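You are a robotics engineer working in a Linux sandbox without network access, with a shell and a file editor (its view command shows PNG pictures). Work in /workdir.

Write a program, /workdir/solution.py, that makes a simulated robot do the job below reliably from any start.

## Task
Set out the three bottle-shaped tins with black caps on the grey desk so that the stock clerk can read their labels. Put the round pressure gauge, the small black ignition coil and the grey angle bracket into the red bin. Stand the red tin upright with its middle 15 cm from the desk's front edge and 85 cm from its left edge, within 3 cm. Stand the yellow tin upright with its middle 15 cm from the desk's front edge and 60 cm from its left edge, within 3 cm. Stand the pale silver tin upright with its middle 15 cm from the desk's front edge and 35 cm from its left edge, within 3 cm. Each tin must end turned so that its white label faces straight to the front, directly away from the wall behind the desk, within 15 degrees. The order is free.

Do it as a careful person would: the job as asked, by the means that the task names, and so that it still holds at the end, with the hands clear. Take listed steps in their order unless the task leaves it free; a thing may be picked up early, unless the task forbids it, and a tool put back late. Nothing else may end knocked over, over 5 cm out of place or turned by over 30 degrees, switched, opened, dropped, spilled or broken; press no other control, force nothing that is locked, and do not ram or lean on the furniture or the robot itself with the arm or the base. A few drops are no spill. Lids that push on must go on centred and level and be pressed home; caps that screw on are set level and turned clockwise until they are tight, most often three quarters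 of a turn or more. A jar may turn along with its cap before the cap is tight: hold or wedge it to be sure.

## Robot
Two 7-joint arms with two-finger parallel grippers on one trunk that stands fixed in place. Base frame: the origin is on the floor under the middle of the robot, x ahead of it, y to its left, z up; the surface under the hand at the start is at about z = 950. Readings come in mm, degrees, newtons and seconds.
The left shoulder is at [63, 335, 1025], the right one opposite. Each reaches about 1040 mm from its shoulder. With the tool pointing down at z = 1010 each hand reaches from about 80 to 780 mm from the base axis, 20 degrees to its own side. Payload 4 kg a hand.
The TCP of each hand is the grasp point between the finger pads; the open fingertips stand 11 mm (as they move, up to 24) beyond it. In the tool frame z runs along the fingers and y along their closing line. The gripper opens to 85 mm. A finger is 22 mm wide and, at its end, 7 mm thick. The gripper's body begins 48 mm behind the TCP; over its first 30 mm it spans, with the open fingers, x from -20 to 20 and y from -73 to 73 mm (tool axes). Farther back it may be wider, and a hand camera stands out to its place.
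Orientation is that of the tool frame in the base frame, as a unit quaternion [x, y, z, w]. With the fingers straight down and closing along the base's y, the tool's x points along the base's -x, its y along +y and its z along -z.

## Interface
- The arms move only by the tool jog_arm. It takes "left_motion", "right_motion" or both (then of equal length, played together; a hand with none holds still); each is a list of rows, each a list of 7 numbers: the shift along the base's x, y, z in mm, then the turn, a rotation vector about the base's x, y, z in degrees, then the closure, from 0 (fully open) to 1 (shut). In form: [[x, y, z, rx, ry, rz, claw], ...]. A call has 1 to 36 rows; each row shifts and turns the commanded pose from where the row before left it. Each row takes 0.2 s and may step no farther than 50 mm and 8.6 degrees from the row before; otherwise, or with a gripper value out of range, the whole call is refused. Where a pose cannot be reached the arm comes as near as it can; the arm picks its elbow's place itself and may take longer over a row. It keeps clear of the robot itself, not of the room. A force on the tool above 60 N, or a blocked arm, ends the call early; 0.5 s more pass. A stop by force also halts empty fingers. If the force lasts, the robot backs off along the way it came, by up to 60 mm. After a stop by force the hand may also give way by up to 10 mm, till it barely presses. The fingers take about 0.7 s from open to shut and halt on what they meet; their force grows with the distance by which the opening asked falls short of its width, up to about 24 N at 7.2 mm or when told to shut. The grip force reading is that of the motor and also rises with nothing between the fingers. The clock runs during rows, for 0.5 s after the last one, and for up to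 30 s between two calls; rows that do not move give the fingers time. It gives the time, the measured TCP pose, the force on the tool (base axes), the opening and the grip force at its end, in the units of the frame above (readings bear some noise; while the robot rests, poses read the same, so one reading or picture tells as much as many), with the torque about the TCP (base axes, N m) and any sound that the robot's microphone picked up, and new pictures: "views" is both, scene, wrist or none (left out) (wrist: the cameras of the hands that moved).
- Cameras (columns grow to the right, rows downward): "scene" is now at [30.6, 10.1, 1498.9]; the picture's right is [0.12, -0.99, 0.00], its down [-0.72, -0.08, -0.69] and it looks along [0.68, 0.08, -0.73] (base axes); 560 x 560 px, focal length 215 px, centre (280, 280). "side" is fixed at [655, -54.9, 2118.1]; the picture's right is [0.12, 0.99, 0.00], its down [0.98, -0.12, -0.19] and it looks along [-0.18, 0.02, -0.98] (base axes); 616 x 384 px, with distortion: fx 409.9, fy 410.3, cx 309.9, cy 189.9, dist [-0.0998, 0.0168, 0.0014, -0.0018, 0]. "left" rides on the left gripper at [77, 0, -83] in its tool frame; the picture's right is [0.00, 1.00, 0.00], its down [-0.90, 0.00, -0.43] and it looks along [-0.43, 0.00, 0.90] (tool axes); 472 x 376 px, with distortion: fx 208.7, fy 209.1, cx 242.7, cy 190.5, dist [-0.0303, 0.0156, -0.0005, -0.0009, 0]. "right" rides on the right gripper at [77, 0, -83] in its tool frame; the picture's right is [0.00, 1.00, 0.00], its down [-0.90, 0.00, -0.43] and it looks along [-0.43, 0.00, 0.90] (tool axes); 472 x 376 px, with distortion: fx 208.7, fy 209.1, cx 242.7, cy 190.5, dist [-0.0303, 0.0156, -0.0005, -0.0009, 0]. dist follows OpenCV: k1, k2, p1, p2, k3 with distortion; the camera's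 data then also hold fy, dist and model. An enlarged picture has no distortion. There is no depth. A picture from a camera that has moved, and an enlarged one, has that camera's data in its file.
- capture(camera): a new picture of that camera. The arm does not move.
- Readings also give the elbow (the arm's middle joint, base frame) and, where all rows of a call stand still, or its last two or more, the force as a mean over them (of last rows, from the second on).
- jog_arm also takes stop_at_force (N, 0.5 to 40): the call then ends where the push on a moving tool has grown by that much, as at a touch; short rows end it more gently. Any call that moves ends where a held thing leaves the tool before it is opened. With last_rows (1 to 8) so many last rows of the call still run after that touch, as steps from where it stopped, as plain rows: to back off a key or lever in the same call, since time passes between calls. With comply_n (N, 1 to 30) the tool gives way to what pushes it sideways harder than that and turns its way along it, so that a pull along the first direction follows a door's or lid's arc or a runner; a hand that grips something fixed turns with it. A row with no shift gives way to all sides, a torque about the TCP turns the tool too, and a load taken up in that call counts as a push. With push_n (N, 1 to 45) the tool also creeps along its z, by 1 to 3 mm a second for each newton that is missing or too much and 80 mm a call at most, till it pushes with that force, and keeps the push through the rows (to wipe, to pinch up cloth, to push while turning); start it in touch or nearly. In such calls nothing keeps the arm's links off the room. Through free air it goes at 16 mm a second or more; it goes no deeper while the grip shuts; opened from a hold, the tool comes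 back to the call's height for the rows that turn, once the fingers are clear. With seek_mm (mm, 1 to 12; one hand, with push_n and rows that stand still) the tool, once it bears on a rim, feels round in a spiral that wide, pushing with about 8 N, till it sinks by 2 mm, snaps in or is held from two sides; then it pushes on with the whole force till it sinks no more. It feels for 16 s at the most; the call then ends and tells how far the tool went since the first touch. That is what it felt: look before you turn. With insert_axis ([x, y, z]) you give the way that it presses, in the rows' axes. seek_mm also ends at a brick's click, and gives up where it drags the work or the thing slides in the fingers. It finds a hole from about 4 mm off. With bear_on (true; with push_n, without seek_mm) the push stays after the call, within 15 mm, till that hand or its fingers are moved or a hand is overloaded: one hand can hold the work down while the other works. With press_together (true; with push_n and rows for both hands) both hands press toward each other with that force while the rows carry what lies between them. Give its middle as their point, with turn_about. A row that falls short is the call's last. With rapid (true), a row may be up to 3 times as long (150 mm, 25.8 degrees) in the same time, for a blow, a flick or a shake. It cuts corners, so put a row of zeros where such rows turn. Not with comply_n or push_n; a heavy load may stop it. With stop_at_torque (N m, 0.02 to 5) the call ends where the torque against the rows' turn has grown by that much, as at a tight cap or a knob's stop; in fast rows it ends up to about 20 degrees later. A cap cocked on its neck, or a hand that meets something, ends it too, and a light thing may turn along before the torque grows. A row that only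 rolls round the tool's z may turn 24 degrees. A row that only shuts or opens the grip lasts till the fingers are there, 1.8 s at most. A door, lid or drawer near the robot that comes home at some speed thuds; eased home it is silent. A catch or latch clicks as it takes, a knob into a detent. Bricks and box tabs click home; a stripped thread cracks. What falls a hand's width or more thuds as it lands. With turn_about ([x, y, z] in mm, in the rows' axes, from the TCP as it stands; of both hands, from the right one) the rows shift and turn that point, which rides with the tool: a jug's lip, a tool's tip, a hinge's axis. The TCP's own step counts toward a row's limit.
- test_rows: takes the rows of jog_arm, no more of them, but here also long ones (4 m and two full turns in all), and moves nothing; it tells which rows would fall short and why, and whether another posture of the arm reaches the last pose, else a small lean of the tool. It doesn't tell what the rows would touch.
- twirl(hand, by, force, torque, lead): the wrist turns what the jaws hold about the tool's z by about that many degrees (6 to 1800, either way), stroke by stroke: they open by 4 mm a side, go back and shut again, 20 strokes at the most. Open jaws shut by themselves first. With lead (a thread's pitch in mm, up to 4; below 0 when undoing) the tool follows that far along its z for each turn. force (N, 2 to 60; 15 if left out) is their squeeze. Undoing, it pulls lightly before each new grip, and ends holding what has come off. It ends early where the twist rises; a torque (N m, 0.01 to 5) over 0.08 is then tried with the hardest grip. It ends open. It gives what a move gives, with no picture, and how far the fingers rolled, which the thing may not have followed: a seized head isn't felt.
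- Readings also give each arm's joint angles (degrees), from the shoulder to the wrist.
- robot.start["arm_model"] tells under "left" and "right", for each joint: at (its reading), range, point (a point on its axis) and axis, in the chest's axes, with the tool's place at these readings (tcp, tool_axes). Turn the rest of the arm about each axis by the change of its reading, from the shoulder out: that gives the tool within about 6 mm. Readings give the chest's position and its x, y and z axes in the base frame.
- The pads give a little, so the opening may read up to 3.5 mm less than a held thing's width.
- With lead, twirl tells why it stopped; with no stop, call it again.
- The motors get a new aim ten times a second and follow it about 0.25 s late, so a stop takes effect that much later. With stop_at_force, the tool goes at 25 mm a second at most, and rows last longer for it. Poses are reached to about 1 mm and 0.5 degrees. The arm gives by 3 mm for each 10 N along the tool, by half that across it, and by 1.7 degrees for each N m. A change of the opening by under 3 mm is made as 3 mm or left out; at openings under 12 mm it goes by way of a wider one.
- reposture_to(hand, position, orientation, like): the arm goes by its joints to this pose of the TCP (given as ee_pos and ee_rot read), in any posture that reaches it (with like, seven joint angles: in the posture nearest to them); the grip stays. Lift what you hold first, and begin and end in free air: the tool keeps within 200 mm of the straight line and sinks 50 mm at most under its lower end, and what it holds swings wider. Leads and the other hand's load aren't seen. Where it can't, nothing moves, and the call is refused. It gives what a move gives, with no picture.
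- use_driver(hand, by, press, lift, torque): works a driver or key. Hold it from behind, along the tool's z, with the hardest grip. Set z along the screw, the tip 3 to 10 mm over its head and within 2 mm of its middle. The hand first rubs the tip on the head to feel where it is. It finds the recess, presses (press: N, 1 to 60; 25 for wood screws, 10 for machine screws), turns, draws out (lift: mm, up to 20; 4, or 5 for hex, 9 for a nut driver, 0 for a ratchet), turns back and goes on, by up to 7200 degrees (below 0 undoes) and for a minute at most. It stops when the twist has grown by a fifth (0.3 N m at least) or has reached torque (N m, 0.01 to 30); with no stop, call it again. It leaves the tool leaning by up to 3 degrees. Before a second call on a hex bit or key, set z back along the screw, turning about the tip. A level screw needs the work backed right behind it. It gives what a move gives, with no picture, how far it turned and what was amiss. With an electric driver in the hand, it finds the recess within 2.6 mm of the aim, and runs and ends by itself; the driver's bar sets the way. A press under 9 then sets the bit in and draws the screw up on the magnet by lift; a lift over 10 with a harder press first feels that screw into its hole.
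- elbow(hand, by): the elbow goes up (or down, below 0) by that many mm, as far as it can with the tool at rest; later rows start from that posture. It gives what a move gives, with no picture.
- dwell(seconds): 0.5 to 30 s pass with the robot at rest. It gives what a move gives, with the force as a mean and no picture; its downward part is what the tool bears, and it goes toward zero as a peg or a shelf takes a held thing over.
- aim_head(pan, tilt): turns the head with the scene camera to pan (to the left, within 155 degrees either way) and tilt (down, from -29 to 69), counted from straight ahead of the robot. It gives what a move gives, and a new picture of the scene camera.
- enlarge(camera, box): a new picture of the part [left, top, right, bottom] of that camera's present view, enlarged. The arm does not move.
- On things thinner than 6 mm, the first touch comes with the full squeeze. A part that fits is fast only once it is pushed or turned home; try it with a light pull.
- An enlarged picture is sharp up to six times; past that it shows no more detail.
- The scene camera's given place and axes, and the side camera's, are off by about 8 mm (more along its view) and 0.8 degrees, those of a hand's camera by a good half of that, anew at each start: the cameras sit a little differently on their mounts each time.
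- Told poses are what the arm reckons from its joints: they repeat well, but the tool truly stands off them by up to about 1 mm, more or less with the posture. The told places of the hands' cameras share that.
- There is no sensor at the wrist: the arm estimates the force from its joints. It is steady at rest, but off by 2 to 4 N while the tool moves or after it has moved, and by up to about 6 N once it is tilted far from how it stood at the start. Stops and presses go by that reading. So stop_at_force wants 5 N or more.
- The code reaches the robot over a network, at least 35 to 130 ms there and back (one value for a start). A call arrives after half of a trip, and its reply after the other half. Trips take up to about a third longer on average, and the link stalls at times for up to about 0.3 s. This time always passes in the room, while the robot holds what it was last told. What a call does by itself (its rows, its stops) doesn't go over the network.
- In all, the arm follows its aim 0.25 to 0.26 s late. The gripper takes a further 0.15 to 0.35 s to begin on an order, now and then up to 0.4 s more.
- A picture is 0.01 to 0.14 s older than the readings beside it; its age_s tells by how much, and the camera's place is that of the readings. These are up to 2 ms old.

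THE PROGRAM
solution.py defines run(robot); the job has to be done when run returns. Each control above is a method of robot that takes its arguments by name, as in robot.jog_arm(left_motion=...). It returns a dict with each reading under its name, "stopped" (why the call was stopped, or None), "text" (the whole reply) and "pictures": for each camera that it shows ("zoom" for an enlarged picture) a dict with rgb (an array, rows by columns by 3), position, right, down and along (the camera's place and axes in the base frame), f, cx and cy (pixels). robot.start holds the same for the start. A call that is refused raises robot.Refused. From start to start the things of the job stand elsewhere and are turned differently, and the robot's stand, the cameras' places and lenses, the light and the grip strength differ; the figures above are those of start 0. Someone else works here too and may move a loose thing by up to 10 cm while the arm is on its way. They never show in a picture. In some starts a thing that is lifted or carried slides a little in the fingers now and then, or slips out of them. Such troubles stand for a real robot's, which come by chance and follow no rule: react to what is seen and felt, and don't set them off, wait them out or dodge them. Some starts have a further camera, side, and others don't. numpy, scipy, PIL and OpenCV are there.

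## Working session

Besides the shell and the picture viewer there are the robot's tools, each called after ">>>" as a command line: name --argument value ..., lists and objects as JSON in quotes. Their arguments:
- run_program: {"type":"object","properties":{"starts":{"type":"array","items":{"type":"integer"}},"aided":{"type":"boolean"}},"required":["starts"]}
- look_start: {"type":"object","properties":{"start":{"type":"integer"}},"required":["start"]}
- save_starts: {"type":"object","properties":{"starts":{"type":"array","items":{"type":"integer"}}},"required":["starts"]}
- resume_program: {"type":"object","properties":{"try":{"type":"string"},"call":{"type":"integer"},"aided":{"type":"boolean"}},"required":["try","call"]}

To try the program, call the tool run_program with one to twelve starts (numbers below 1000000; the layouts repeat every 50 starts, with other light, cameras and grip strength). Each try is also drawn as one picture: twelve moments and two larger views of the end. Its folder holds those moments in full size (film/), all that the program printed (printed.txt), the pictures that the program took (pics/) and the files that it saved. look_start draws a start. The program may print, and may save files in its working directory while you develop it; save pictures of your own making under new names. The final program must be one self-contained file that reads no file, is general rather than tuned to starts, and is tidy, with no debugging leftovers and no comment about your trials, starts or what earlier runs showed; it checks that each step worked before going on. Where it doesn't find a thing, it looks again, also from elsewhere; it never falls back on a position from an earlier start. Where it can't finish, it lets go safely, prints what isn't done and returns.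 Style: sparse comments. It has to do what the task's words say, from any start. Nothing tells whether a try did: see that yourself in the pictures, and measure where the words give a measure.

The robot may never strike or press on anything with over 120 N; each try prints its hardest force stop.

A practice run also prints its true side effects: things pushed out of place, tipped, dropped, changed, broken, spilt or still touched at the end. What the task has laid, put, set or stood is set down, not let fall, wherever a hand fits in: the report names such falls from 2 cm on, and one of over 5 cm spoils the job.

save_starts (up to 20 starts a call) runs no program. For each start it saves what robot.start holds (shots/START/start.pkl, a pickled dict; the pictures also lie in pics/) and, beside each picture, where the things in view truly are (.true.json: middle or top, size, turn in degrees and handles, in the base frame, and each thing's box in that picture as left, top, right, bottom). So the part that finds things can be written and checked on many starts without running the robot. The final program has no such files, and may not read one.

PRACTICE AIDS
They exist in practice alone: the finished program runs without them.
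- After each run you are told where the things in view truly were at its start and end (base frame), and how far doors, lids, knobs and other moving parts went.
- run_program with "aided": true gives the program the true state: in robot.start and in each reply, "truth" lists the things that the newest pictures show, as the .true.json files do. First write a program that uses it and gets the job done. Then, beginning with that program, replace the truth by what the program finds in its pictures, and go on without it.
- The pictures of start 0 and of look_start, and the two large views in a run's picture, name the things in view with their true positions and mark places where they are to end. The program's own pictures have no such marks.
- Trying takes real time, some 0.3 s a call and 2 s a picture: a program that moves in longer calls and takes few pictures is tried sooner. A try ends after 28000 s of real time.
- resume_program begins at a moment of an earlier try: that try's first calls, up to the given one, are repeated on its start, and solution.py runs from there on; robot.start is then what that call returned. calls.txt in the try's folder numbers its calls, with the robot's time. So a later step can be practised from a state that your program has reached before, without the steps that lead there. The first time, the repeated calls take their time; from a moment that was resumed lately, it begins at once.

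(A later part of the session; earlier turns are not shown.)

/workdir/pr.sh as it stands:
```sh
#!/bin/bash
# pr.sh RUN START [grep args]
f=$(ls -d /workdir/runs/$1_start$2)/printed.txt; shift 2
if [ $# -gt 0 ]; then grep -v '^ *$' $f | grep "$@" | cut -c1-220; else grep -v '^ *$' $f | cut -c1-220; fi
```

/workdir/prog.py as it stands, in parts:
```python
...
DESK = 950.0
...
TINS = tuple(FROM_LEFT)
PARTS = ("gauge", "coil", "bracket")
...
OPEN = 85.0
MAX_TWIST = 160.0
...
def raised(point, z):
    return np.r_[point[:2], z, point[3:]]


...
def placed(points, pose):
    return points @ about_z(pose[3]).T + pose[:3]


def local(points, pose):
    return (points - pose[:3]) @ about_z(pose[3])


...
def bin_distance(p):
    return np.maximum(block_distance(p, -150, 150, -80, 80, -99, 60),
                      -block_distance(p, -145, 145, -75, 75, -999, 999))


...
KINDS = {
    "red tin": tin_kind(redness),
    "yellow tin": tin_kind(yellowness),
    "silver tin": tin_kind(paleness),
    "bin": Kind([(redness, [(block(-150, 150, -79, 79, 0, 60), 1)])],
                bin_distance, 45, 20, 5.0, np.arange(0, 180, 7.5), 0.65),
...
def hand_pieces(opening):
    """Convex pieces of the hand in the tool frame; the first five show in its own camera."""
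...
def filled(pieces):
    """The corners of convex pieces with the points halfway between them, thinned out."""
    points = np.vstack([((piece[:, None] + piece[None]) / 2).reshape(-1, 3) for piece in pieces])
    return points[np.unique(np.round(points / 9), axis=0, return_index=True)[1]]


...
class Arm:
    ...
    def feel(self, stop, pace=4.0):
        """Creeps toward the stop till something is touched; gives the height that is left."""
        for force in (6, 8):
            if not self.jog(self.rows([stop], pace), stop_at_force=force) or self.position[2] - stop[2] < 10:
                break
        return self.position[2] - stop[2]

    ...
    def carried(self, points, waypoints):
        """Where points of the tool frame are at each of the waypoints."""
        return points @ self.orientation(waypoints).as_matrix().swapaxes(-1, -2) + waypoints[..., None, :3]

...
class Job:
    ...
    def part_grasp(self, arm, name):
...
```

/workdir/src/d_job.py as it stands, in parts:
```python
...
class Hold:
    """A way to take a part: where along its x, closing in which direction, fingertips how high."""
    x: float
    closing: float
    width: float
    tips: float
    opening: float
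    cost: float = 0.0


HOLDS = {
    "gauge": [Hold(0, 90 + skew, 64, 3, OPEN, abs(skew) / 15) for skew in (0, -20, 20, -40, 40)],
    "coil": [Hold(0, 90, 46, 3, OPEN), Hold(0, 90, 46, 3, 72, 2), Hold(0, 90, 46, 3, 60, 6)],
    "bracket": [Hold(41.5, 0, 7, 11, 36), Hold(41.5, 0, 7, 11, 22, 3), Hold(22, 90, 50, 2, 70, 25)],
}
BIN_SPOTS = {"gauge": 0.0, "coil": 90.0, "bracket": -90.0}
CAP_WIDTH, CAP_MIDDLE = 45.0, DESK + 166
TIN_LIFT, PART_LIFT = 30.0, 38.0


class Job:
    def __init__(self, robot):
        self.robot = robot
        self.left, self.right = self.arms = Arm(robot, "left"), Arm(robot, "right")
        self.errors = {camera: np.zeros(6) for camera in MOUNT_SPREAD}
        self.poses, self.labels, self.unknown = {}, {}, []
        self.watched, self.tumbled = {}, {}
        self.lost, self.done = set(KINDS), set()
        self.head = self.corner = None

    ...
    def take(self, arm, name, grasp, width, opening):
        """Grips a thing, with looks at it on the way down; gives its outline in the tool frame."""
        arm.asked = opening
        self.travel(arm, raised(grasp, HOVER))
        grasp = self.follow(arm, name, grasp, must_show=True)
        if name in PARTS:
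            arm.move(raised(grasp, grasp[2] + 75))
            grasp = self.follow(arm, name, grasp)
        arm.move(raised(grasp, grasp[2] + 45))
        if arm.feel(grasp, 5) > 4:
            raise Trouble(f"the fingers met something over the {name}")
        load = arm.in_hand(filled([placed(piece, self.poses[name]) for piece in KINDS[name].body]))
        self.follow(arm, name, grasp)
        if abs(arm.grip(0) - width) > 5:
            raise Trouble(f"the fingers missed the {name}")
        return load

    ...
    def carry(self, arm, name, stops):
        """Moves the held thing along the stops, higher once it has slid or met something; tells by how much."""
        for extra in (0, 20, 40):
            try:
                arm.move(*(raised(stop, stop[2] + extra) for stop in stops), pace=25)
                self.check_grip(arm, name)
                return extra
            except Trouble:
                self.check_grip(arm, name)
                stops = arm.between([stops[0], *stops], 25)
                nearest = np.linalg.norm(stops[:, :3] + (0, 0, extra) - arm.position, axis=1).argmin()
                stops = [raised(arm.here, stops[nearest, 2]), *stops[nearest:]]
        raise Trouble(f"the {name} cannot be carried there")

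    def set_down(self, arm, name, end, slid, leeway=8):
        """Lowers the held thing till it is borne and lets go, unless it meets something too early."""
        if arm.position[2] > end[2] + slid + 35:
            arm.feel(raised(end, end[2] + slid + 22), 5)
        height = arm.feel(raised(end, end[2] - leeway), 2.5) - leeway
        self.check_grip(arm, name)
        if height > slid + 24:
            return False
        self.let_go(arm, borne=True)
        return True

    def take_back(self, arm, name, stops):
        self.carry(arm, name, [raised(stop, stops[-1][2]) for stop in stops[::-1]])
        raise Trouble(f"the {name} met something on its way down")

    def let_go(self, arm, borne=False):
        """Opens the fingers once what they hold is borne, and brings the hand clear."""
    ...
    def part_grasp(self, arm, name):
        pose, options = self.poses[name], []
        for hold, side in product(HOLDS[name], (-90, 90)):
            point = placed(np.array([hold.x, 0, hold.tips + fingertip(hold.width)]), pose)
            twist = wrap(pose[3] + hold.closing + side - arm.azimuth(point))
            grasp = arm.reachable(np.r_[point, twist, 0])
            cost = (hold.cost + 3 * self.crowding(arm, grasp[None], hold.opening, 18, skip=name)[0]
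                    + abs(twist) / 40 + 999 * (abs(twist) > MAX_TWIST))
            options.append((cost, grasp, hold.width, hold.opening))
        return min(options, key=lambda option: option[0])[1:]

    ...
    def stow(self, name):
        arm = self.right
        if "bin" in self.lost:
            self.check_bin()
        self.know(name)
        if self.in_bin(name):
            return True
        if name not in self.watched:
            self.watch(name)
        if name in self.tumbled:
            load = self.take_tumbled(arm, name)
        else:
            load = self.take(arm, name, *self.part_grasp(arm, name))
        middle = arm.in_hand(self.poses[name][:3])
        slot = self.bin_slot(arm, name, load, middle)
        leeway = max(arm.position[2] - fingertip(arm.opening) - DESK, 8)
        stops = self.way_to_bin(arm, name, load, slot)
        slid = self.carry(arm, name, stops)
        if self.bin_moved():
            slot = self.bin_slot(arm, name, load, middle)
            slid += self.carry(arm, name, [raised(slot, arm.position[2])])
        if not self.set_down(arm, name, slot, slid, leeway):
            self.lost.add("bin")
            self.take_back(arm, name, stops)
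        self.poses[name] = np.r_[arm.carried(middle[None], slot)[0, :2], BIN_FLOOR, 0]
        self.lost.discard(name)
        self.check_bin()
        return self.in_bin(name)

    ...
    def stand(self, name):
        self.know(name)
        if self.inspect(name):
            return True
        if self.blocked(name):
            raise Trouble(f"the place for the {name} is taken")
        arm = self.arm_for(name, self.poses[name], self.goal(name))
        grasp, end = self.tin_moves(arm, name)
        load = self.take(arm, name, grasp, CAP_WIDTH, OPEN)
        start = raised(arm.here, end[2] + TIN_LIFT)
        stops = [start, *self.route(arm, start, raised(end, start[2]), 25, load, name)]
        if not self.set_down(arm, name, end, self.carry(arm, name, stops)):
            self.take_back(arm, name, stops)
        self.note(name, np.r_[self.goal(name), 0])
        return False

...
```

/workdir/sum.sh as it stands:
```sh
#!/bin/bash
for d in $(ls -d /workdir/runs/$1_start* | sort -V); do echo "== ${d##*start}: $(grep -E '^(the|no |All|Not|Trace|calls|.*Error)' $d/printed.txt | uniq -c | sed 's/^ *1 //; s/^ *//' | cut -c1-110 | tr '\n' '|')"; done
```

View /workdir/v/z.png

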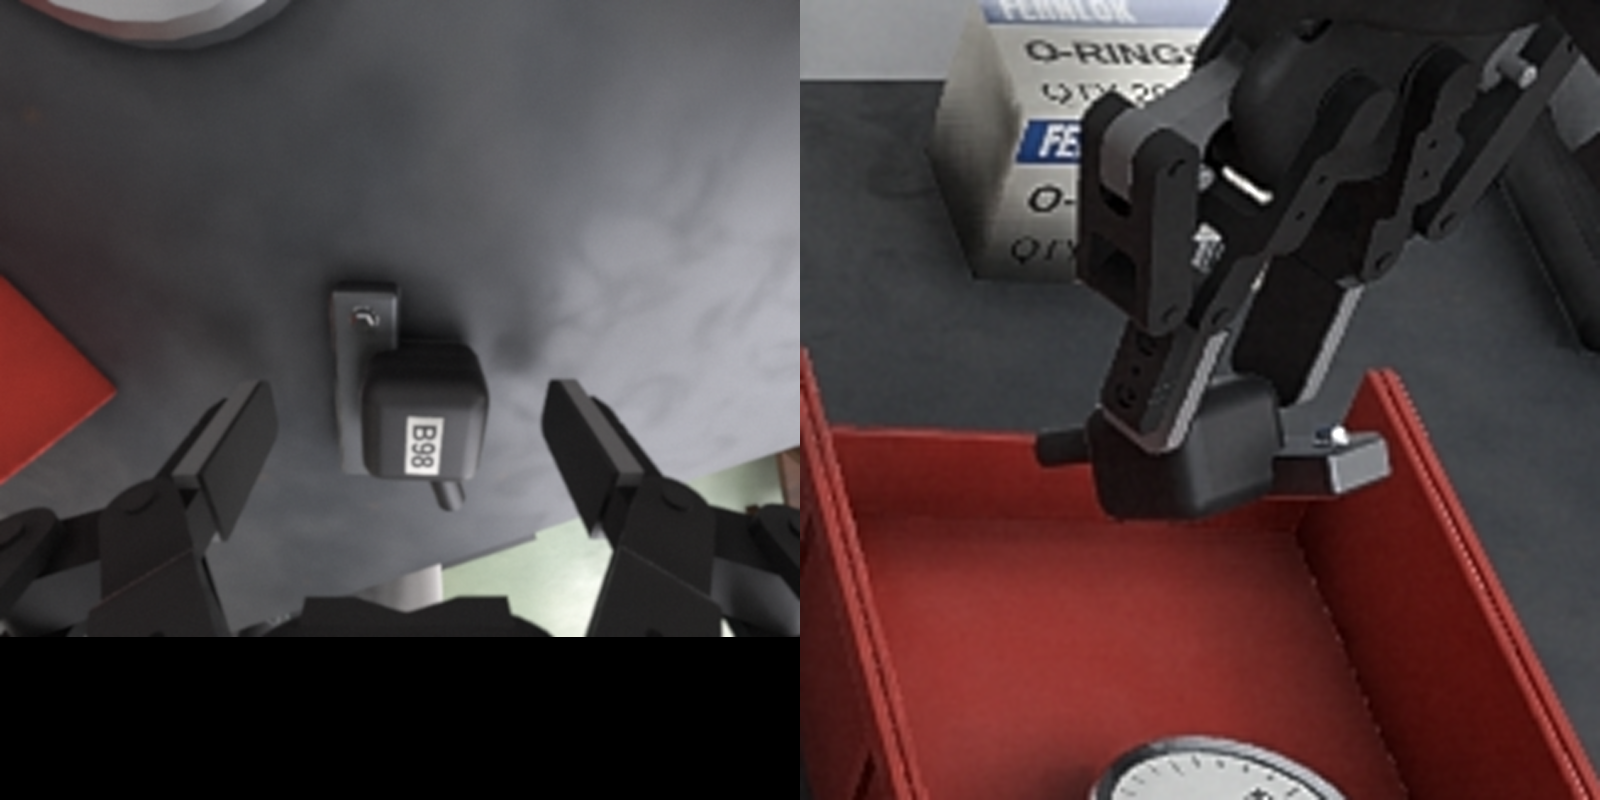

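View /workdir/runs/013_start9/film/08_292s.png

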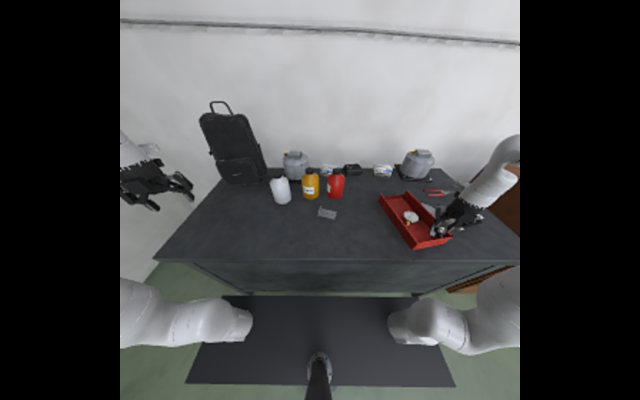

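```bash
cd /workdir; cp -r src src_v13; python - <<'E'
import re
p='src/d_job.py'; s=open(p).read()
def rep(a,b,n=1):
    global s
    assert s.count(a)==n,(a,s.count(a))
    s=s.replace(a,b)
rep('''    """A way to take a part: where along its x, closing in which direction, fingertips how high."""
    x: float
''','''    """A way to take a part: where on it, closing in which direction, fingertips how high."""
    x: float
    y: float
''')
a=s.index('HOLDS = {'); b=s.index('BIN_SPOTS')
s=s[:a]+'''HOLDS = {
    "gauge": [Hold(0, 0, 90 + skew, 64, tips, opening, cost + (skew / 24) ** 2)
              for skew in range(-54, 55, 18) for tips, opening, cost in ((3, OPEN, 0), (3, 76, 6), (11, 76, 14))]
    + [Hold(0, 0, closing, 64, 17, 76, 45) for closing in (-18, 0, 18)],
    "coil": [Hold(0, 0, 90, 46, 3, OPEN), Hold(0, 0, 90, 46, 3, 72, 2), Hold(0, 0, 90, 46, 3, 60, 6),
             Hold(0, -10, 0, 71, 3, OPEN, 20)],
    "bracket": [Hold(41.5, 0, 0, 7, 11, 36), Hold(41.5, 0, 0, 7, 11, 22, 3)]
    + [Hold(x, 0, 90, 50, 2, 66, 25 + abs(x) / 4) for x in (-25, 8, 33)],
}
'''+s[b:]
rep("np.array([hold.x, 0, hold.tips","np.array([hold.x, hold.y, hold.tips")
rep('''                    + abs(twist) / 40 + 999 * (abs(twist) > MAX_TWIST))
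            options.append((cost, grasp, hold.width''','''                    + 40 * sum(np.abs(grasp - other).max() < 7 for other in self.hindered)
                    + abs(twist) / 40 + 999 * (abs(twist) > MAX_TWIST))
            options.append((cost, grasp, hold.width''')
rep("self.watched, self.tumbled = {}, {}","self.watched, self.tumbled, self.hindered = {}, {}, []")
rep('''        if arm.feel(grasp, 5) > 4:
            raise''','''        if arm.feel(grasp, 5) > 7:
            self.hindered.append(grasp)
            raise''')
rep('''        for extra in (0, 20, 40):
''','''        for extra in (0, 20, 40) if name in TINS else (0, 50, 65):
''')
rep('''        """Lowers the held thing till it is borne and lets go, unless it meets something too early."""''',
    '''        """Lowers the held thing till it is borne and lets go; if that is too early, tells by how much."""''')
rep('''        if height > slid + 24:
            return False
        self.let_go(arm, borne=True)
        return True

    def take_back(self, arm, name, stops):
        self.carry(arm, name, [raised(stop, stops[-1][2]) for stop in stops[::-1]])
''','''        if height > slid + 24:
            return height
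        self.let_go(arm, borne=True)
        return 0

    def take_back(self, arm, name, stops, early):
        self.carry(arm, name, [raised(stop, stops[-1][2] + early) for stop in (arm.here, *stops[::-1])])
''')
rep('''        if not self.set_down(arm, name, slot, slid, leeway):
            self.lost.add("bin")
            self.take_back(arm, name, stops)''','''        if early := self.set_down(arm, name, slot, slid, leeway):
            self.lost.add("bin")
            self.take_back(arm, name, stops, early)''')
rep('''        if not self.set_down(arm, name, end, self.carry(arm, name, stops)):
            self.take_back(arm, name, stops)''','''        if early := self.set_down(arm, name, end, self.carry(arm, name, stops)):
            self.take_back(arm, name, stops, early)''')
open(p,'w').write(s)
E
cat dev.sh build.sh; cat ev.py | head -30; cat drop_hook.py
```

```text
#!/bin/bash
cd /workdir; ./build.sh; cat prog.py src/z_dev.py > solution.py; python -m pyflakes prog.py 2>/dev/null; python -c "import solution"
#!/bin/bash
cd /workdir; cat src/[a-y]_*.py > ${1:-prog.py}
from lg import *
from prog import *
import prog
NAMES={'red tin':'empty petrol tin','yellow tin':'empty oil tin','silver tin':'sample tin','bin':'parts bin','gauge':'pressure gauge','coil':'ignition coil','bracket':'engine bracket'}
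def tpose(truth,n):
    t=truth[NAMES[n]]; c=np.array(t['centre'],float); yaw=t['yaw']
    if n=='gauge': yaw-=90; c[:2]-=14.5*heading(yaw)
    if n=='bin': yaw+=90
    if n in TINS: yaw-=90
    return np.r_[c[:2],t['foot_top_z'][0],wrap(yaw)]
def mkview(e,err=np.zeros(6)):
    cover=[]
    if e['hand']:
        R=Rotation.from_quat(e['rot']).as_matrix(); cover=[p@R.T+e['pos'] for p in hand_pieces(e['opening'])[:5]]
    return View(e['hand'] or 'scene',e['pic'],err[e['hand'] or 'scene'] if isinstance(err,dict) else err,cover)
def perr(n,p,t):
    if p is None: return np.array([999,999,0])
    return np.r_[p[:2]-t[:2],0 if n in TINS else wrap(p[3]-t[3],180 if n=='bin' else 360)]


# ---- dev only: drops each part once at the rim
_carry = Job.carry
_dropped, _out = set(), []
def _drop_carry(self, arm, name, stops):
    if name in PARTS and name not in _dropped:
        _dropped.add(name)
        rng = np.random.default_rng(int(abs(self.poses[name][0]) * 10))
        middle = arm.in_hand(self.poses[name][:3])
        path = arm.between([arm.here, *stops], 3)
        c = local(arm.carried(middle[None], path)[:, 0], self.poses["bin"])
        outside = np.maximum(np.abs(c[:, 0]) - 148, np.abs(c[:, 1]) - 78)
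        off = rng.choice([0, 8, 14, 20])
        k = np.argmax(outside < off)
        _carry(self, arm, name, path[:k + 1][::-1][::6][::-1])
        arm.grip(OPEN)
        self.let_go(arm)
        self.poses[name] = np.r_[arm.position[:2], DESK, 0]; self.lost.add(name)
        raise Trouble(f"the {name} DROPPED {off}")
    return _carry(self, arm, name, stops)
Job.carry = _drop_carry
_new_outline = new_outline
def new_outline(before, after, centre):
    import pickle
    _out.append(dict(centre=centre, truth=dict(_S['truth']), name=_S['name'], poses=dict(_S['job'].poses),
                     views=[[dict(camera=v.camera, picture=v.picture, error=_S['job'].errors[v.camera], cover=v.cover) for v in vs] for vs in (before, after)]))
    pickle.dump(_out, open('drops.pkl', 'wb'))
    return _new_outline(before, after, centre)
_ft = Job.find_tumbled
def _find_tumbled(self, name):
    _S['name'], _S['job'] = name, self
    r = _ft(self, name)
    t = _S['truth'][_NAMES[name]]
    print('TUMBLED', name, r, *((self.poses[name], len(self.tumbled[name]), np.percentile(self.tumbled[name][:, 2], 95)) if r else ()), 'true', t['centre'], t['foot_top_z'])
    return r
Job.find_tumbled = _find_tumbled
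Job.stand = lambda self, name: True
```

```bash
cd /workdir; python - <<'E'
p='src/d_job.py'; s=open(p).read()
a='''(11, 76, 14))]
    + [Hold(0, 0, closing, 64, 17, 76, 45) for closing in (-18, 0, 18)],'''
assert a in s
s=s.replace(a,'(11, 76, 14))],')
open(p,'w').write(s)
E
./build.sh; cat > t18.py <<'E'
from prog import *
import prog,sys
class R: 
    start={'right_ee_pos':[330,-470,1200],'right_ee_rot':[0,1,0,0],'right_opening':85,'left_ee_pos':[330,470,1200],'left_ee_rot':[0,1,0,0],'left_opening':85}
job=Job(R); arm=job.right
for name in PARTS:
  for gap0 in (10,18,30):
    res=[]
    for yaw in range(0,360,10):
        job.poses={'bin':np.array([520,-350,DESK,0.])}
        pose=np.array([480,-200,DESK,yaw],float)
        pts=placed(np.vstack(KINDS[name].body),pose)
        pose[1]-=pts[:,1].min()-(-270)-gap0
        job.poses[name]=pose
        g,w,o=job.part_grasp(arm,name)
        P=arm.carried(filled(hand_pieces(o)),g[None])[0]
        res.append(bin_distance(local(P,job.poses['bin'])).min())
    print(name,gap0,np.round(res).astype(int).tolist())
E
python t18.py; grep -h "elsewhere" -c runs/0{08,09,10,13}_start*/printed.txt | tr '\n' ' '
```

```text
gauge 10 [-2, -2, 4, 15, 17, 17, 15, 20, 12, 22, 12, 20, 15, 17, 17, 15, 4, -2, -2, -2, 4, 17, 15, 27, 27, 24, 27, 28, 27, 24, 27, 27, 15, 17, 4, -2]
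gauge 18 [2, 4, 11, 23, 25, 25, 15, 26, 18, 27, 18, 26, 15, 25, 25, 23, 11, 4, 2, 4, 11, 25, 23, 21, 18, 29, 30, 31, 30, 27, 18, 21, 23, 25, 11, 4]
gauge 30 [7, 12, 23, 14, 25, 16, 27, 18, 27, 27, 27, 18, 27, 16, 25, 27, 23, 12, 7, 12, 23, 16, 16, 16, 30, 35, 37, 38, 37, 35, 27, 16, 16, 16, 23, 12]
coil 10 [0, -2, -2, -2, 0, -1, 3, 9, 18, 26, 13, 1, -2, -1, -1, -2, 2, 12, 22, 12, 5, -1, -2, 0, 0, 8, 16, 26, 18, 9, 3, -1, 0, 0, -2, -2]
coil 18 [11, 5, -2, 0, -1, 4, 11, 16, 25, 31, 20, 7, 0, -1, 0, 2, 9, 20, 25, 20, 13, 6, 0, 1, 9, 14, 23, 31, 25, 16, 11, 4, -1, 0, -2, 5]
coil 30 [22, 16, 10, 4, 10, 13, 19, 28, 31, 31, 31, 19, 9, 1, 3, 11, 21, 25, 25, 25, 25, 18, 11, 13, 16, 25, 31, 31, 31, 28, 19, 13, 10, 4, 10, 16]
bracket 10 [16, 22, 28, 33, 38, 42, 45, 46, 47, 47, 47, 46, 45, 42, 38, 33, 28, 22, 16, 9, 3, -1, 11, 23, 33, 35, 20, 27, 20, 35, 29, 23, 11, -1, 3, 9]
bracket 18 [24, 30, 36, 41, 42, 47, 52, 54, 55, 55, 55, 54, 52, 50, 46, 41, 36, 30, 24, 16, 11, 5, 19, 31, 40, 20, 28, 29, 28, 20, 29, 29, 19, 5, 11, 16]
bracket 30 [36, 42, 41, 41, 44, 54, 64, 66, 67, 67, 67, 66, 64, 62, 58, 52, 45, 42, 36, 28, 20, 15, 10, 17, 25, 30, 30, 29, 30, 29, 25, 6, 10, 15, 20, 28]
0 0 0 0 0 0 0 0 0 0 0 0 0 6 1 1 0 0 0 2 0 0 0 0 1 
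```

```bash
cd /workdir; python - <<'E'
p='src/d_job.py'; s=open(p).read()
a='''             Hold(0, -10, 0, 71, 3, OPEN, 20)],'''
assert a in s
s=s.replace(a,'''             Hold(0, 0, 62, 46, 3, 80, 15), Hold(0, 0, 118, 46, 3, 80, 15), Hold(0, -10, 0, 71, 3, OPEN, 20)],''')
open(p,'w').write(s)
E
./build.sh; python t18.py | grep coil
cat > hold_hook.py <<'E'


# ---- dev only: forces the unusual holds
_k = [0]
_part_grasp = Job.part_grasp
_ALL = {n: list(h) for n, h in HOLDS.items()}
def _forced(self, arm, name):
    i = int(abs(self.poses["red tin"][1]) / 20 + abs(self.poses["bin"][0]) / 20)
    odd = {"gauge": [h for h in _ALL["gauge"] if abs(h.closing - 90) == 54 and h.opening < 80], "coil": _ALL["coil"][3:], "bracket": _ALL["bracket"][2:]}[name]
    HOLDS[name] = [odd[i % len(odd)]]
    print("HOLD", name, HOLDS[name])
    return _part_grasp(self, arm, name)
Job.part_grasp = _forced
Job.stand = lambda self, name: True
E
./dev.sh; cat hold_hook.py >> solution.py; python -c "import solution"
```

```text
coil 10 [0, -2, -2, -2, 7, 18, 30, 9, 18, 26, 13, 13, 16, 4, -1, -2, 2, 12, 22, 12, 5, -1, 3, 15, 27, 19, 16, 26, 18, 9, 30, 18, 7, 0, -2, -2]
coil 18 [11, 5, 1, 3, 14, 26, 11, 16, 25, 31, 20, 20, 24, 11, 2, 2, 9, 20, 25, 20, 13, 6, 11, 22, 31, 14, 23, 31, 25, 16, 11, 26, 14, 3, 1, 5]
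coil 30 [22, 16, 10, 14, 25, 13, 19, 28, 31, 31, 31, 19, 31, 23, 13, 11, 21, 25, 25, 25, 25, 18, 22, 13, 16, 25, 31, 31, 31, 28, 19, 13, 25, 14, 10, 16]
```

>>> run_program --starts '[28,29,1,2,3,5]' --aided true

```text
start 28: the program ran to its end; ended at 306 s after 139 calls; force stops 0; side effects: none; picture: runs/014_start28/film.png
truly, at the start (base frame, mm): pressure gauge middle [341.0, 4.0, 963.0], turned 64.0 degrees; parts bin middle [620.0, -346.0, 980.0], turned 0.0 degrees; ignition coil middle [467.0, -222.0, 966.0], turned 180.0 degrees; engine bracket middle [465.0, -106.0, 965.0], turned 132.0 degrees; empty petrol tin middle [616.0, -113.0, 1036.0], turned -138.0 degrees; empty oil tin middle [587.0, 93.0, 1036.0], turned 142.0 degrees; sample tin middle [581.0, 258.0, 1036.0], turned -144.0 degrees; empty oil tin cap middle [587.0, 93.0, 1116.0], turned 142.0 degrees; empty petrol tin cap middle [616.0, -113.0, 1116.0], turned -138.0 degrees; sample tin cap middle [581.0, 258.0, 1116.0], turned -144.0 degrees; end cover middle [472.0, -499.0, 962.0], turned -114.0 degrees; seal box middle [401.0, -661.0, 980.0], turned -71.0 degrees
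truly, at the end (base frame, mm): pressure gauge middle [635.0, -344.0, 967.0], turned 114.0 degrees; parts bin middle [620.0, -346.0, 980.0], turned 0.0 degrees; ignition coil middle [623.0, -268.0, 970.0], turned 102.0 degrees; engine bracket middle [621.0, -437.0, 969.0], turned -90.0 degrees; empty petrol tin middle [616.0, -113.0, 1036.0], turned -138.0 degrees; empty oil tin middle [587.0, 93.0, 1036.0], turned 142.0 degrees; sample tin middle [581.0, 258.0, 1036.0], turned -144.0 degrees; end cover middle [472.0, -499.0, 962.0], turned -114.0 degrees; seal box middle [401.0, -661.0, 980.0], turned -71.0 degrees; sample tin cap middle [581.0, 258.0, 1116.0], turned -144.0 degrees; pliers middle [607.0, -693.0, 958.0], turned -91.0 degrees; rucksack middle [753.0, 532.0, 1169.0], turned -80.0 degrees

start 29: the program ran to its end; ended at 258 s after 123 calls; force stops 0; side effects: none; picture: runs/014_start29/film.png
truly, at the start (base frame, mm): pressure gauge middle [480.0, 39.0, 963.0], turned -127.0 degrees; parts bin middle [661.0, -285.0, 980.0], turned 88.0 degrees; ignition coil middle [359.0, -354.0, 966.0], turned 28.0 degrees; engine bracket middle [362.0, 9.0, 965.0], turned 90.0 degrees; empty petrol tin middle [694.0, -68.0, 1036.0], turned 137.0 degrees; grey desk top [650.0, -60.0, 950.0], turned -90.0 degrees; empty oil tin middle [645.0, 123.0, 1036.0], turned -165.0 degrees; sample tin middle [632.0, 289.0, 1036.0], turned -38.0 degrees; empty oil tin cap middle [645.0, 123.0, 1116.0], turned -165.0 degrees; sample tin cap middle [632.0, 289.0, 1116.0], turned -38.0 degrees; empty petrol tin cap middle [694.0, -68.0, 1116.0], turned 137.0 degrees; end cover middle [523.0, -483.0, 962.0], turned -114.0 degrees
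truly, at the end (base frame, mm): pressure gauge middle [651.0, -276.0, 967.0], turned -126.0 degrees; parts bin middle [661.0, -286.0, 980.0], turned 89.0 degrees; ignition coil middle [727.0, -289.0, 981.0], turned 4.0 degrees; engine bracket middle [567.0, -296.0, 969.0], turned -1.0 degrees; empty petrol tin middle [694.0, -68.0, 1036.0], turned 137.0 degrees; grey desk top [650.0, -60.0, 950.0], turned -90.0 degrees; empty oil tin middle [645.0, 123.0, 1036.0], turned -165.0 degrees; sample tin middle [632.0, 289.0, 1036.0], turned -38.0 degrees; seal box middle [451.0, -645.0, 980.0], turned -71.0 degrees; end cover middle [523.0, -483.0, 962.0], turned -114.0 degrees; sample tin cap middle [632.0, 289.0, 1116.0], turned -38.0 degrees; pliers middle [658.0, -677.0, 958.0], turned -91.0 degrees

start 1: the program ran to its end; ended at 295 s after 126 calls; force stops 0; side effects: none; picture: runs/014_start1/film.png
truly, at the start (base frame, mm): pressure gauge middle [326.0, -157.0, 963.0], turned -169.0 degrees; parts bin middle [643.0, -380.0, 980.0], turned 0.0 degrees; ignition coil middle [293.0, -403.0, 966.0], turned 34.0 degrees; engine bracket middle [415.0, 53.0, 965.0], turned -13.0 degrees; empty petrol tin middle [616.0, -140.0, 1036.0], turned -10.0 degrees; grey desk top [600.0, -110.0, 950.0], turned -90.0 degrees; empty oil tin middle [592.0, 35.0, 1036.0], turned 56.0 degrees; sample tin middle [635.0, 225.0, 1036.0], turned 84.0 degrees; empty petrol tin cap middle [616.0, -140.0, 1116.0], turned -10.0 degrees; empty oil tin cap middle [592.0, 35.0, 1116.0], turned 56.0 degrees; sample tin cap middle [635.0, 225.0, 1116.0], turned 84.0 degrees; end cover middle [496.0, -533.0, 962.0], turned -114.0 degrees
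truly, at the end (base frame, mm): pressure gauge middle [658.0, -389.0, 967.0], turned 68.0 degrees; parts bin middle [643.0, -380.0, 980.0], turned 0.0 degrees; ignition coil middle [643.0, -280.0, 970.0], turned -78.0 degrees; engine bracket middle [646.0, -467.0, 969.0], turned -89.0 degrees; empty petrol tin middle [616.0, -140.0, 1036.0], turned -10.0 degrees; grey desk top [600.0, -110.0, 950.0], turned -90.0 degrees; empty oil tin middle [592.0, 35.0, 1036.0], turned 56.0 degrees; sample tin middle [635.0, 225.0, 1036.0], turned 84.0 degrees; end cover middle [496.0, -533.0, 962.0], turned -114.0 degrees; seal box middle [424.0, -695.0, 980.0], turned -71.0 degrees; sample tin cap middle [635.0, 225.0, 1116.0], turned 84.0 degrees; empty petrol tin cap middle [616.0, -140.0, 1116.0], turned -10.0 degrees

start 2: the program ran to its end; ended at 290 s after 126 calls; force stops 0; side effects: none; picture: runs/014_start2/film.png
truly, at the start (base frame, mm): pressure gauge middle [392.0, -245.0, 963.0], turned 98.0 degrees; parts bin middle [574.0, -330.0, 980.0], turned 0.0 degrees; ignition coil middle [334.0, -352.0, 966.0], turned -159.0 degrees; engine bracket middle [388.0, -91.0, 965.0], turned -136.0 degrees; empty petrol tin middle [556.0, -89.0, 1036.0], turned 135.0 degrees; grey desk top [650.0, -60.0, 950.0], turned -90.0 degrees; empty oil tin middle [536.0, 99.0, 1036.0], turned -151.0 degrees; sample tin middle [505.0, 302.0, 1036.0], turned -46.0 degrees; empty oil tin cap middle [536.0, 99.0, 1116.0], turned -151.0 degrees; sample tin cap middle [505.0, 302.0, 1116.0], turned -46.0 degrees; empty petrol tin cap middle [556.0, -89.0, 1116.0], turned 135.0 degrees; end cover middle [426.0, -483.0, 962.0], turned -114.0 degrees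; pump body middle [761.0, 215.0, 1035.0], turned -97.0 degrees
truly, at the end (base frame, mm): pressure gauge middle [578.0, -342.0, 967.0], turned -8.0 degrees; parts bin middle [574.0, -330.0, 980.0], turned 0.0 degrees; ignition coil middle [576.0, -251.0, 970.0], turned 94.0 degrees; engine bracket middle [587.0, -429.0, 979.0], turned -90.0 degrees; empty petrol tin middle [556.0, -89.0, 1036.0], turned 135.0 degrees; grey desk top [650.0, -60.0, 950.0], turned -90.0 degrees; empty oil tin middle [536.0, 99.0, 1036.0], turned -151.0 degrees; sample tin middle [505.0, 302.0, 1036.0], turned -46.0 degrees; sample tin cap middle [505.0, 302.0, 1116.0], turned -46.0 degrees; end cover middle [426.0, -483.0, 962.0], turned -114.0 degrees; seal box middle [354.0, -645.0, 980.0], turned -71.0 degrees; pliers middle [561.0, -677.0, 958.0], turned -91.0 degrees; rucksack middle [707.0, 548.0, 1169.0], turned -80.0 degrees; empty oil tin cap middle [536.0, 99.0, 1116.0], turned -151.0 degrees

start 3: the program ran to its end; ended at 337 s after 167 calls; force stops 0; side effects: none; picture: runs/014_start3/film.png
truly, at the start (base frame, mm): pressure gauge middle [358.0, -439.0, 963.0], turned 13.0 degrees; parts bin middle [662.0, -380.0, 980.0], turned 0.0 degrees; ignition coil middle [388.0, -278.0, 966.0], turned -86.0 degrees; engine bracket middle [436.0, 21.0, 965.0], turned 79.0 degrees; empty petrol tin middle [639.0, -77.0, 1036.0], turned 109.0 degrees; grey desk top [650.0, -110.0, 950.0], turned -90.0 degrees; empty oil tin middle [594.0, 78.0, 1036.0], turned -96.0 degrees; sample tin middle [596.0, 214.0, 1036.0], turned 81.0 degrees; empty oil tin cap middle [594.0, 78.0, 1116.0], turned -96.0 degrees; sample tin cap middle [596.0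, 214.0, 1116.0], turned 81.0 degrees; empty petrol tin cap middle [639.0, -77.0, 1116.0], turned 109.0 degrees
truly, at the end (base frame, mm): pressure gauge middle [672.0, -367.0, 967.0], turned 112.0 degrees; parts bin middle [662.0, -380.0, 980.0], turned 0.0 degrees; ignition coil middle [663.0, -296.0, 970.0], turned 98.0 degrees; engine bracket middle [663.0, -464.0, 969.0], turned -90.0 degrees; empty petrol tin middle [639.0, -77.0, 1036.0], turned 109.0 degrees; empty oil tin middle [594.0, 78.0, 1036.0], turned -96.0 degrees; sample tin middle [596.0, 214.0, 1036.0], turned 81.0 degrees; end cover middle [514.0, -533.0, 962.0], turned -114.0 degrees; seal box middle [443.0, -695.0, 980.0], turned -71.0 degrees; sample tin cap middle [596.0, 214.0, 1116.0], turned 81.0 degrees

start 5: the program ran to its end; ended at 344 s after 158 calls; force stops 0; side effects: none; picture: runs/014_start5/film.png
truly, at the start (base frame, mm): pressure gauge middle [412.0, -119.0, 963.0], turned 173.0 degrees; parts bin middle [620.0, -303.0, 980.0], turned 0.0 degrees; ignition coil middle [432.0, -326.0, 966.0], turned 71.0 degrees; engine bracket middle [393.0, 154.0, 965.0], turned -68.0 degrees; empty petrol tin middle [589.0, 2.0, 1036.0], turned 135.0 degrees; grey desk top [650.0, -110.0, 950.0], turned -90.0 degrees; empty oil tin middle [567.0, 185.0, 1036.0], turned -103.0 degrees; sample tin middle [596.0, 321.0, 1036.0], turned -147.0 degrees; empty oil tin cap middle [567.0, 185.0, 1116.0], turned -103.0 degrees; empty petrol tin cap middle [589.0, 2.0, 1116.0], turned 135.0 degrees; sample tin cap middle [596.0, 321.0, 1116.0], turned -147.0 degrees; end cover middle [472.0, -456.0, 962.0], turned -114.0 degrees
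truly, at the end (base frame, mm): pressure gauge middle [631.0, -304.0, 967.0], turned 68.0 degrees; parts bin middle [620.0, -303.0, 980.0], turned 0.0 degrees; ignition coil middle [622.0, -199.0, 970.0], turned 86.0 degrees; engine bracket middle [623.0, -392.0, 969.0], turned -90.0 degrees; empty petrol tin middle [589.0, 2.0, 1036.0], turned 135.0 degrees; grey desk top [650.0, -110.0, 950.0], turned -90.0 degrees; empty oil tin middle [567.0, 185.0, 1036.0], turned -103.0 degrees; sample tin middle [596.0, 321.0, 1036.0], turned -147.0 degrees; seal box middle [401.0, -618.0, 980.0], turned -71.0 degrees; end cover middle [472.0, -456.0, 962.0], turned -114.0 degrees; sample tin cap middle [596.0, 321.0, 1116.0], turned -147.0 degrees; empty oil tin cap middle [567.0, 185.0, 1116.0], turned -103.0 degrees; pliers middle [607.0, -650.0, 958.0], turned -91.0 degrees
```

```bash
cd /workdir; ./sum.sh 014; for s in 28 29 1 2 3 5; do echo == $s; ./pr.sh 014 $s -E "HOLD|left the|^the|TUMB"| cut -c1-170; done; ./pr.sh 014 29 | grep -A22 "HOLD coil"; ./pr.sh 014 2 | grep -A28 "HOLD bracket"
```

```text
== 1: All done.|calls 126 time 294.9 cpu 68|
== 2: All done.|calls 126 time 289.9 cpu 67|
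== 3: the fingers missed the gauge|the gauge lies elsewhere now|2 the fingers missed the coil|All done.|calls 167 time 337.0 cpu 73|
== 5: the coil met something on its way down|the coil lies elsewhere now|All done.|calls 158 time 343.6 cpu 73|
== 28: the fingers missed the coil|All done.|calls 139 time 305.9 cpu 71|
== 29: All done.|calls 123 time 258.2 cpu 66|
== 28
HOLD gauge [Hold(x=0, y=0, closing=36, width=64, tips=3, opening=76, cost=11.0625)]
HOLD coil [Hold(x=0, y=0, closing=62, width=46, tips=3, opening=80, cost=15)]
the fingers missed the coil
HOLD coil [Hold(x=0, y=0, closing=62, width=46, tips=3, opening=80, cost=15)]
HOLD bracket [Hold(x=-25, y=0, closing=90, width=50, tips=2, opening=66, cost=31.25)]
== 29
HOLD gauge [Hold(x=0, y=0, closing=36, width=64, tips=3, opening=76, cost=11.0625)]
HOLD coil [Hold(x=0, y=0, closing=62, width=46, tips=3, opening=80, cost=15)]
HOLD bracket [Hold(x=-25, y=0, closing=90, width=50, tips=2, opening=66, cost=31.25)]
== 1
HOLD gauge [Hold(x=0, y=0, closing=144, width=64, tips=11, opening=76, cost=19.0625)]
HOLD coil [Hold(x=0, y=0, closing=62, width=46, tips=3, opening=80, cost=15)]
HOLD bracket [Hold(x=-25, y=0, closing=90, width=50, tips=2, opening=66, cost=31.25)]
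== 2
HOLD gauge [Hold(x=0, y=0, closing=36, width=64, tips=11, opening=76, cost=19.0625)]
HOLD coil [Hold(x=0, y=0, closing=62, width=46, tips=3, opening=80, cost=15)]
HOLD bracket [Hold(x=-25, y=0, closing=90, width=50, tips=2, opening=66, cost=31.25)]
== 3
HOLD gauge [Hold(x=0, y=0, closing=36, width=64, tips=3, opening=76, cost=11.0625)]
the fingers missed the gauge
HOLD gauge [Hold(x=0, y=0, closing=36, width=64, tips=3, opening=76, cost=11.0625)]
the gauge lies elsewhere now
HOLD gauge [Hold(x=0, y=0, closing=36, width=64, tips=3, opening=76, cost=11.0625)]
HOLD coil [Hold(x=0, y=0, closing=62, width=46, tips=3, opening=80, cost=15)]
the fingers missed the coil
HOLD coil [Hold(x=0, y=0, closing=62, width=46, tips=3, opening=80, cost=15)]
the fingers missed the coil
HOLD coil [Hold(x=0, y=0, closing=62, width=46, tips=3, opening=80, cost=15)]
HOLD bracket [Hold(x=-25, y=0, closing=90, width=50, tips=2, opening=66, cost=31.25)]
== 5
HOLD gauge [Hold(x=0, y=0, closing=144, width=64, tips=11, opening=76, cost=19.0625)]
HOLD coil [Hold(x=0, y=0, closing=118, width=46, tips=3, opening=80, cost=15)]
the coil met something on its way down
HOLD coil [Hold(x=0, y=0, closing=118, width=46, tips=3, opening=80, cost=15)]
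the coil lies elsewhere now
HOLD coil [Hold(x=0, y=0, closing=118, width=46, tips=3, opening=80, cost=15)]
HOLD bracket [Hold(x=8, y=0, closing=90, width=50, tips=2, opening=66, cost=27.0)]
HOLD coil [Hold(x=0, y=0, closing=62, width=46, tips=3, opening=80, cost=15)]
   #67 t171 right 24rows [ 360.2 -354.1 1201. ] op 80.4 j [-12  -1  -7  79  -1 102   2]   
spot#68 coil right True [0.78] [ 360.9 -355.2  950.    27.9] ERR [ 1.9 -1.2  0.  -0.1]
   #69 t173 right 5rows [ 360.4 -355.  1049.3] op 80.4 j [-12   0  -7 106   0  74   4]   
spot#70 coil right True [0.73] [ 362.4 -356.2  950.    27.3] ERR [ 3.4 -2.2  0.  -0.7]
   #71 t174 right 2rows [ 362.5 -356.3 1020.2] op 80.4 j [-12   2  -7 110   0  68   4]   
   #72 t177 right 7rows g [ 362.7 -356.7  974.5] op 80.4 j [-12   5  -7 116   1  60   3]   
spot#73 coil right True [0.7] [ 363.8 -356.8  950.    27.9] ERR [ 4.8 -2.8  0.  -0.1]
   #74 t179 right 4rows [ 363.3 -356.5  975.9] op 49.5 j [-12   5  -7 116   1  60   3]   
slot coil [ 734.  -287.7  979.8   -5.5    2. ] crowd [4.4]
   #75 t184 right 21rows [ 734.2 -287.3 1050.8] op 49.5 j [ 2 50 -8 29  6 92 -7]   
spot#76 bin scene True [0.81, 0.8] [ 664.1 -287.8  950.   178.8] ERR [ 3.1 -2.8  0.   0.8]
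   #77 t188 right 8rows g [ 733.8 -288.6 1001.8] op 46.5 j [ 2 55 -7 27  6 94 -7]   
   #78 t190 right 10rows g [ 734.  -288.9  998.4] op 46.5 j [ 2 56 -7 27  6 95 -7] row 4 (right hand): TOUCH  
   #79 t191 right 9rows g [ 733.9 -288.4  997.9] op 46.5 j [ 2 56 -7 26  6 95 -7] row 4 (right hand): TOUCH  
   #80 t192 right 4rows [ 733.9 -288.4  997.9] op 46.5 j [ 2 56 -7 26  6 95 -7]   
   #81 t194 right 4rows [ 734.1 -288.5  997.7] op 60.3 j [ 2 57 -7 24  6 96 -7]   
   #82 t195 right 3rows [ 734.2 -288.  1037.8] op 60.3 j [ 2 51 -7 29  6 93 -7]   
   #83 t197 right 5rows [ 733.9 -288.4 1201.6] op 60.3 j [ 1 38 -7 29  6 89 -7]   
   #84 t198 right 4rows [ 733.9 -288.3 1199.7] op 85.2 j [ 1 38 -7 29  6 89 -7]   
   #85 t200 right 4rows [ 629.9 -285.8 1199.8] op 85.2 j [  2  36  -8  28   5 108  -1]   
spot#86 bin right True [0.75] [ 659.6 -286.   950.    -1.5] ERR [-1.4 -1.   0.   0.5]
spot#87 gauge right True [0.88] [ 661.8 -284.4  954.   141.3] ERR [-0.9  0.1  0.  -2.7]
HOLD bracket [Hold(x=-25, y=0, closing=90, width=50, tips=2, opening=66, cost=31.25)]
   #102 t250 right 19rows [ 404.9  -74.3 1200.6] op 66.4 j [ 38  17   3  57  -1 105   8]   
spot#103 bracket right True [0.88] [387.9 -91.3 950.  223.3] ERR [-0.1 -0.3  0.  -0.7]
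   #104 t252 right 5rows [ 406.   -74.8 1047.4] op 66.4 j [40 17  5 86 -1 77  8]   
spot#105 bracket right True [0.83] [389.1 -90.5 950.  224. ] ERR [1.1 0.5 0.  0. ]
   #106 t254 right 2rows [ 406.8  -72.7 1018.3] op 66.4 j [39 18  4 90 -1 72  9]   
   #107 t256 right 7rows g [407.2 -73.4 973.2] op 66.4 j [39 20  4 95 -2 64  9]   
spot#108 bracket right True [0.74] [391.  -89.7 950.  225.4] ERR [3.  1.3 0.  1.4]
   #109 t258 right 4rows [407.2 -73.4 972.7] op 49.9 j [39 20  4 95 -2 64  9]   
slot bracket [ 587.8 -399.7  977.3   97.7    0. ] crowd [23.2]
route [ 395.9 -125.  1049.3    7.     0. ] [ 587.8 -399.7 1049.3   97.7    0. ]
   #110 t264 right 24rows [ 587.9 -400.6 1049.2] op 49.9 j [ -4  31   7  64  -4  85 101]   
spot#111 bin scene True [0.77, 0.77] [ 573.5 -331.2  950.    89.9] ERR [-0.5 -1.2  0.  -0.1]
   #112 t268 right 8rows g [ 587.6 -399.8  999.3] op 49.9 j [ -4  32   7  71  -4  77 101]   
   #113 t269 right 10rows g [ 588.3 -399.6  990.3] op 49.9 j [ -4  33   6  72  -4  76 101] row 6 (right hand): TOUCH  
   #114 t271 right 7rows g [ 588.5 -400.2  988.2] op 49.9 j [ -4  33   6  72  -4  75 101] row 4 (right hand): TOUCH  
   #115 t272 right 4rows [ 587.7 -399.8  988.3] op 49.9 j [ -4  33   6  72  -3  75 101]   
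   #116 t275 right 4rows [ 587.4 -398.7  989. ] op 64.5 j [ -4  33   6  72  -3  76 101]   
   #117 t276 right 3rows [ 587.7 -399.  1028.4] op 64.5 j [ -4  32   6  67  -3  82 101]   
   #118 t278 right 6rows [ 587.5 -399.3 1198.9] op 64.5 j [ -6  33   6  32  -3 112 100]   
   #119 t280 right 4rows [ 587.4 -399.3 1199. ] op 85.1 j [ -6  33   6  32  -3 112 100]   
   #120 t283 right 13rows [ 546.1 -333.4 1200.6] op 85.1 j [  9  28  23  42 -11 112   7]   
spot#121 bin right True [0.7] [ 575.5 -332.9  950.    90.7] ERR [ 1.5 -2.9  0.   0.7]
spot#122 gauge right True [0.79] [ 579.7 -328.1  954.   262.3] ERR [-0.3 -0.4  0.   0.3]
spot#122 coil right True [0.72] [ 576.8 -252.6  954.    95.2] ERR [ 0.8 -1.6  0.   1.2]
spot#122 bracket right True [0.86, 0.36] [ 585.8 -430.8  954.   271.1] ERR [-1.2 -1.8  0.   1.1]
   #123 t286 right 2rows [ 545.7 -332.3 1199.6] op 85.1 j [  9  27  22  43 -11 111   7]   
spot#124 bin right True [0.7] [ 575.5 -332.9  950.    90.7] ERR [ 1.5 -2.9  0.   0.7]
spot#125 gauge right True [0.78] [ 577.7 -328.9  954.   266. ] ERR [-2.3 -1.3  0.   4. ]
```

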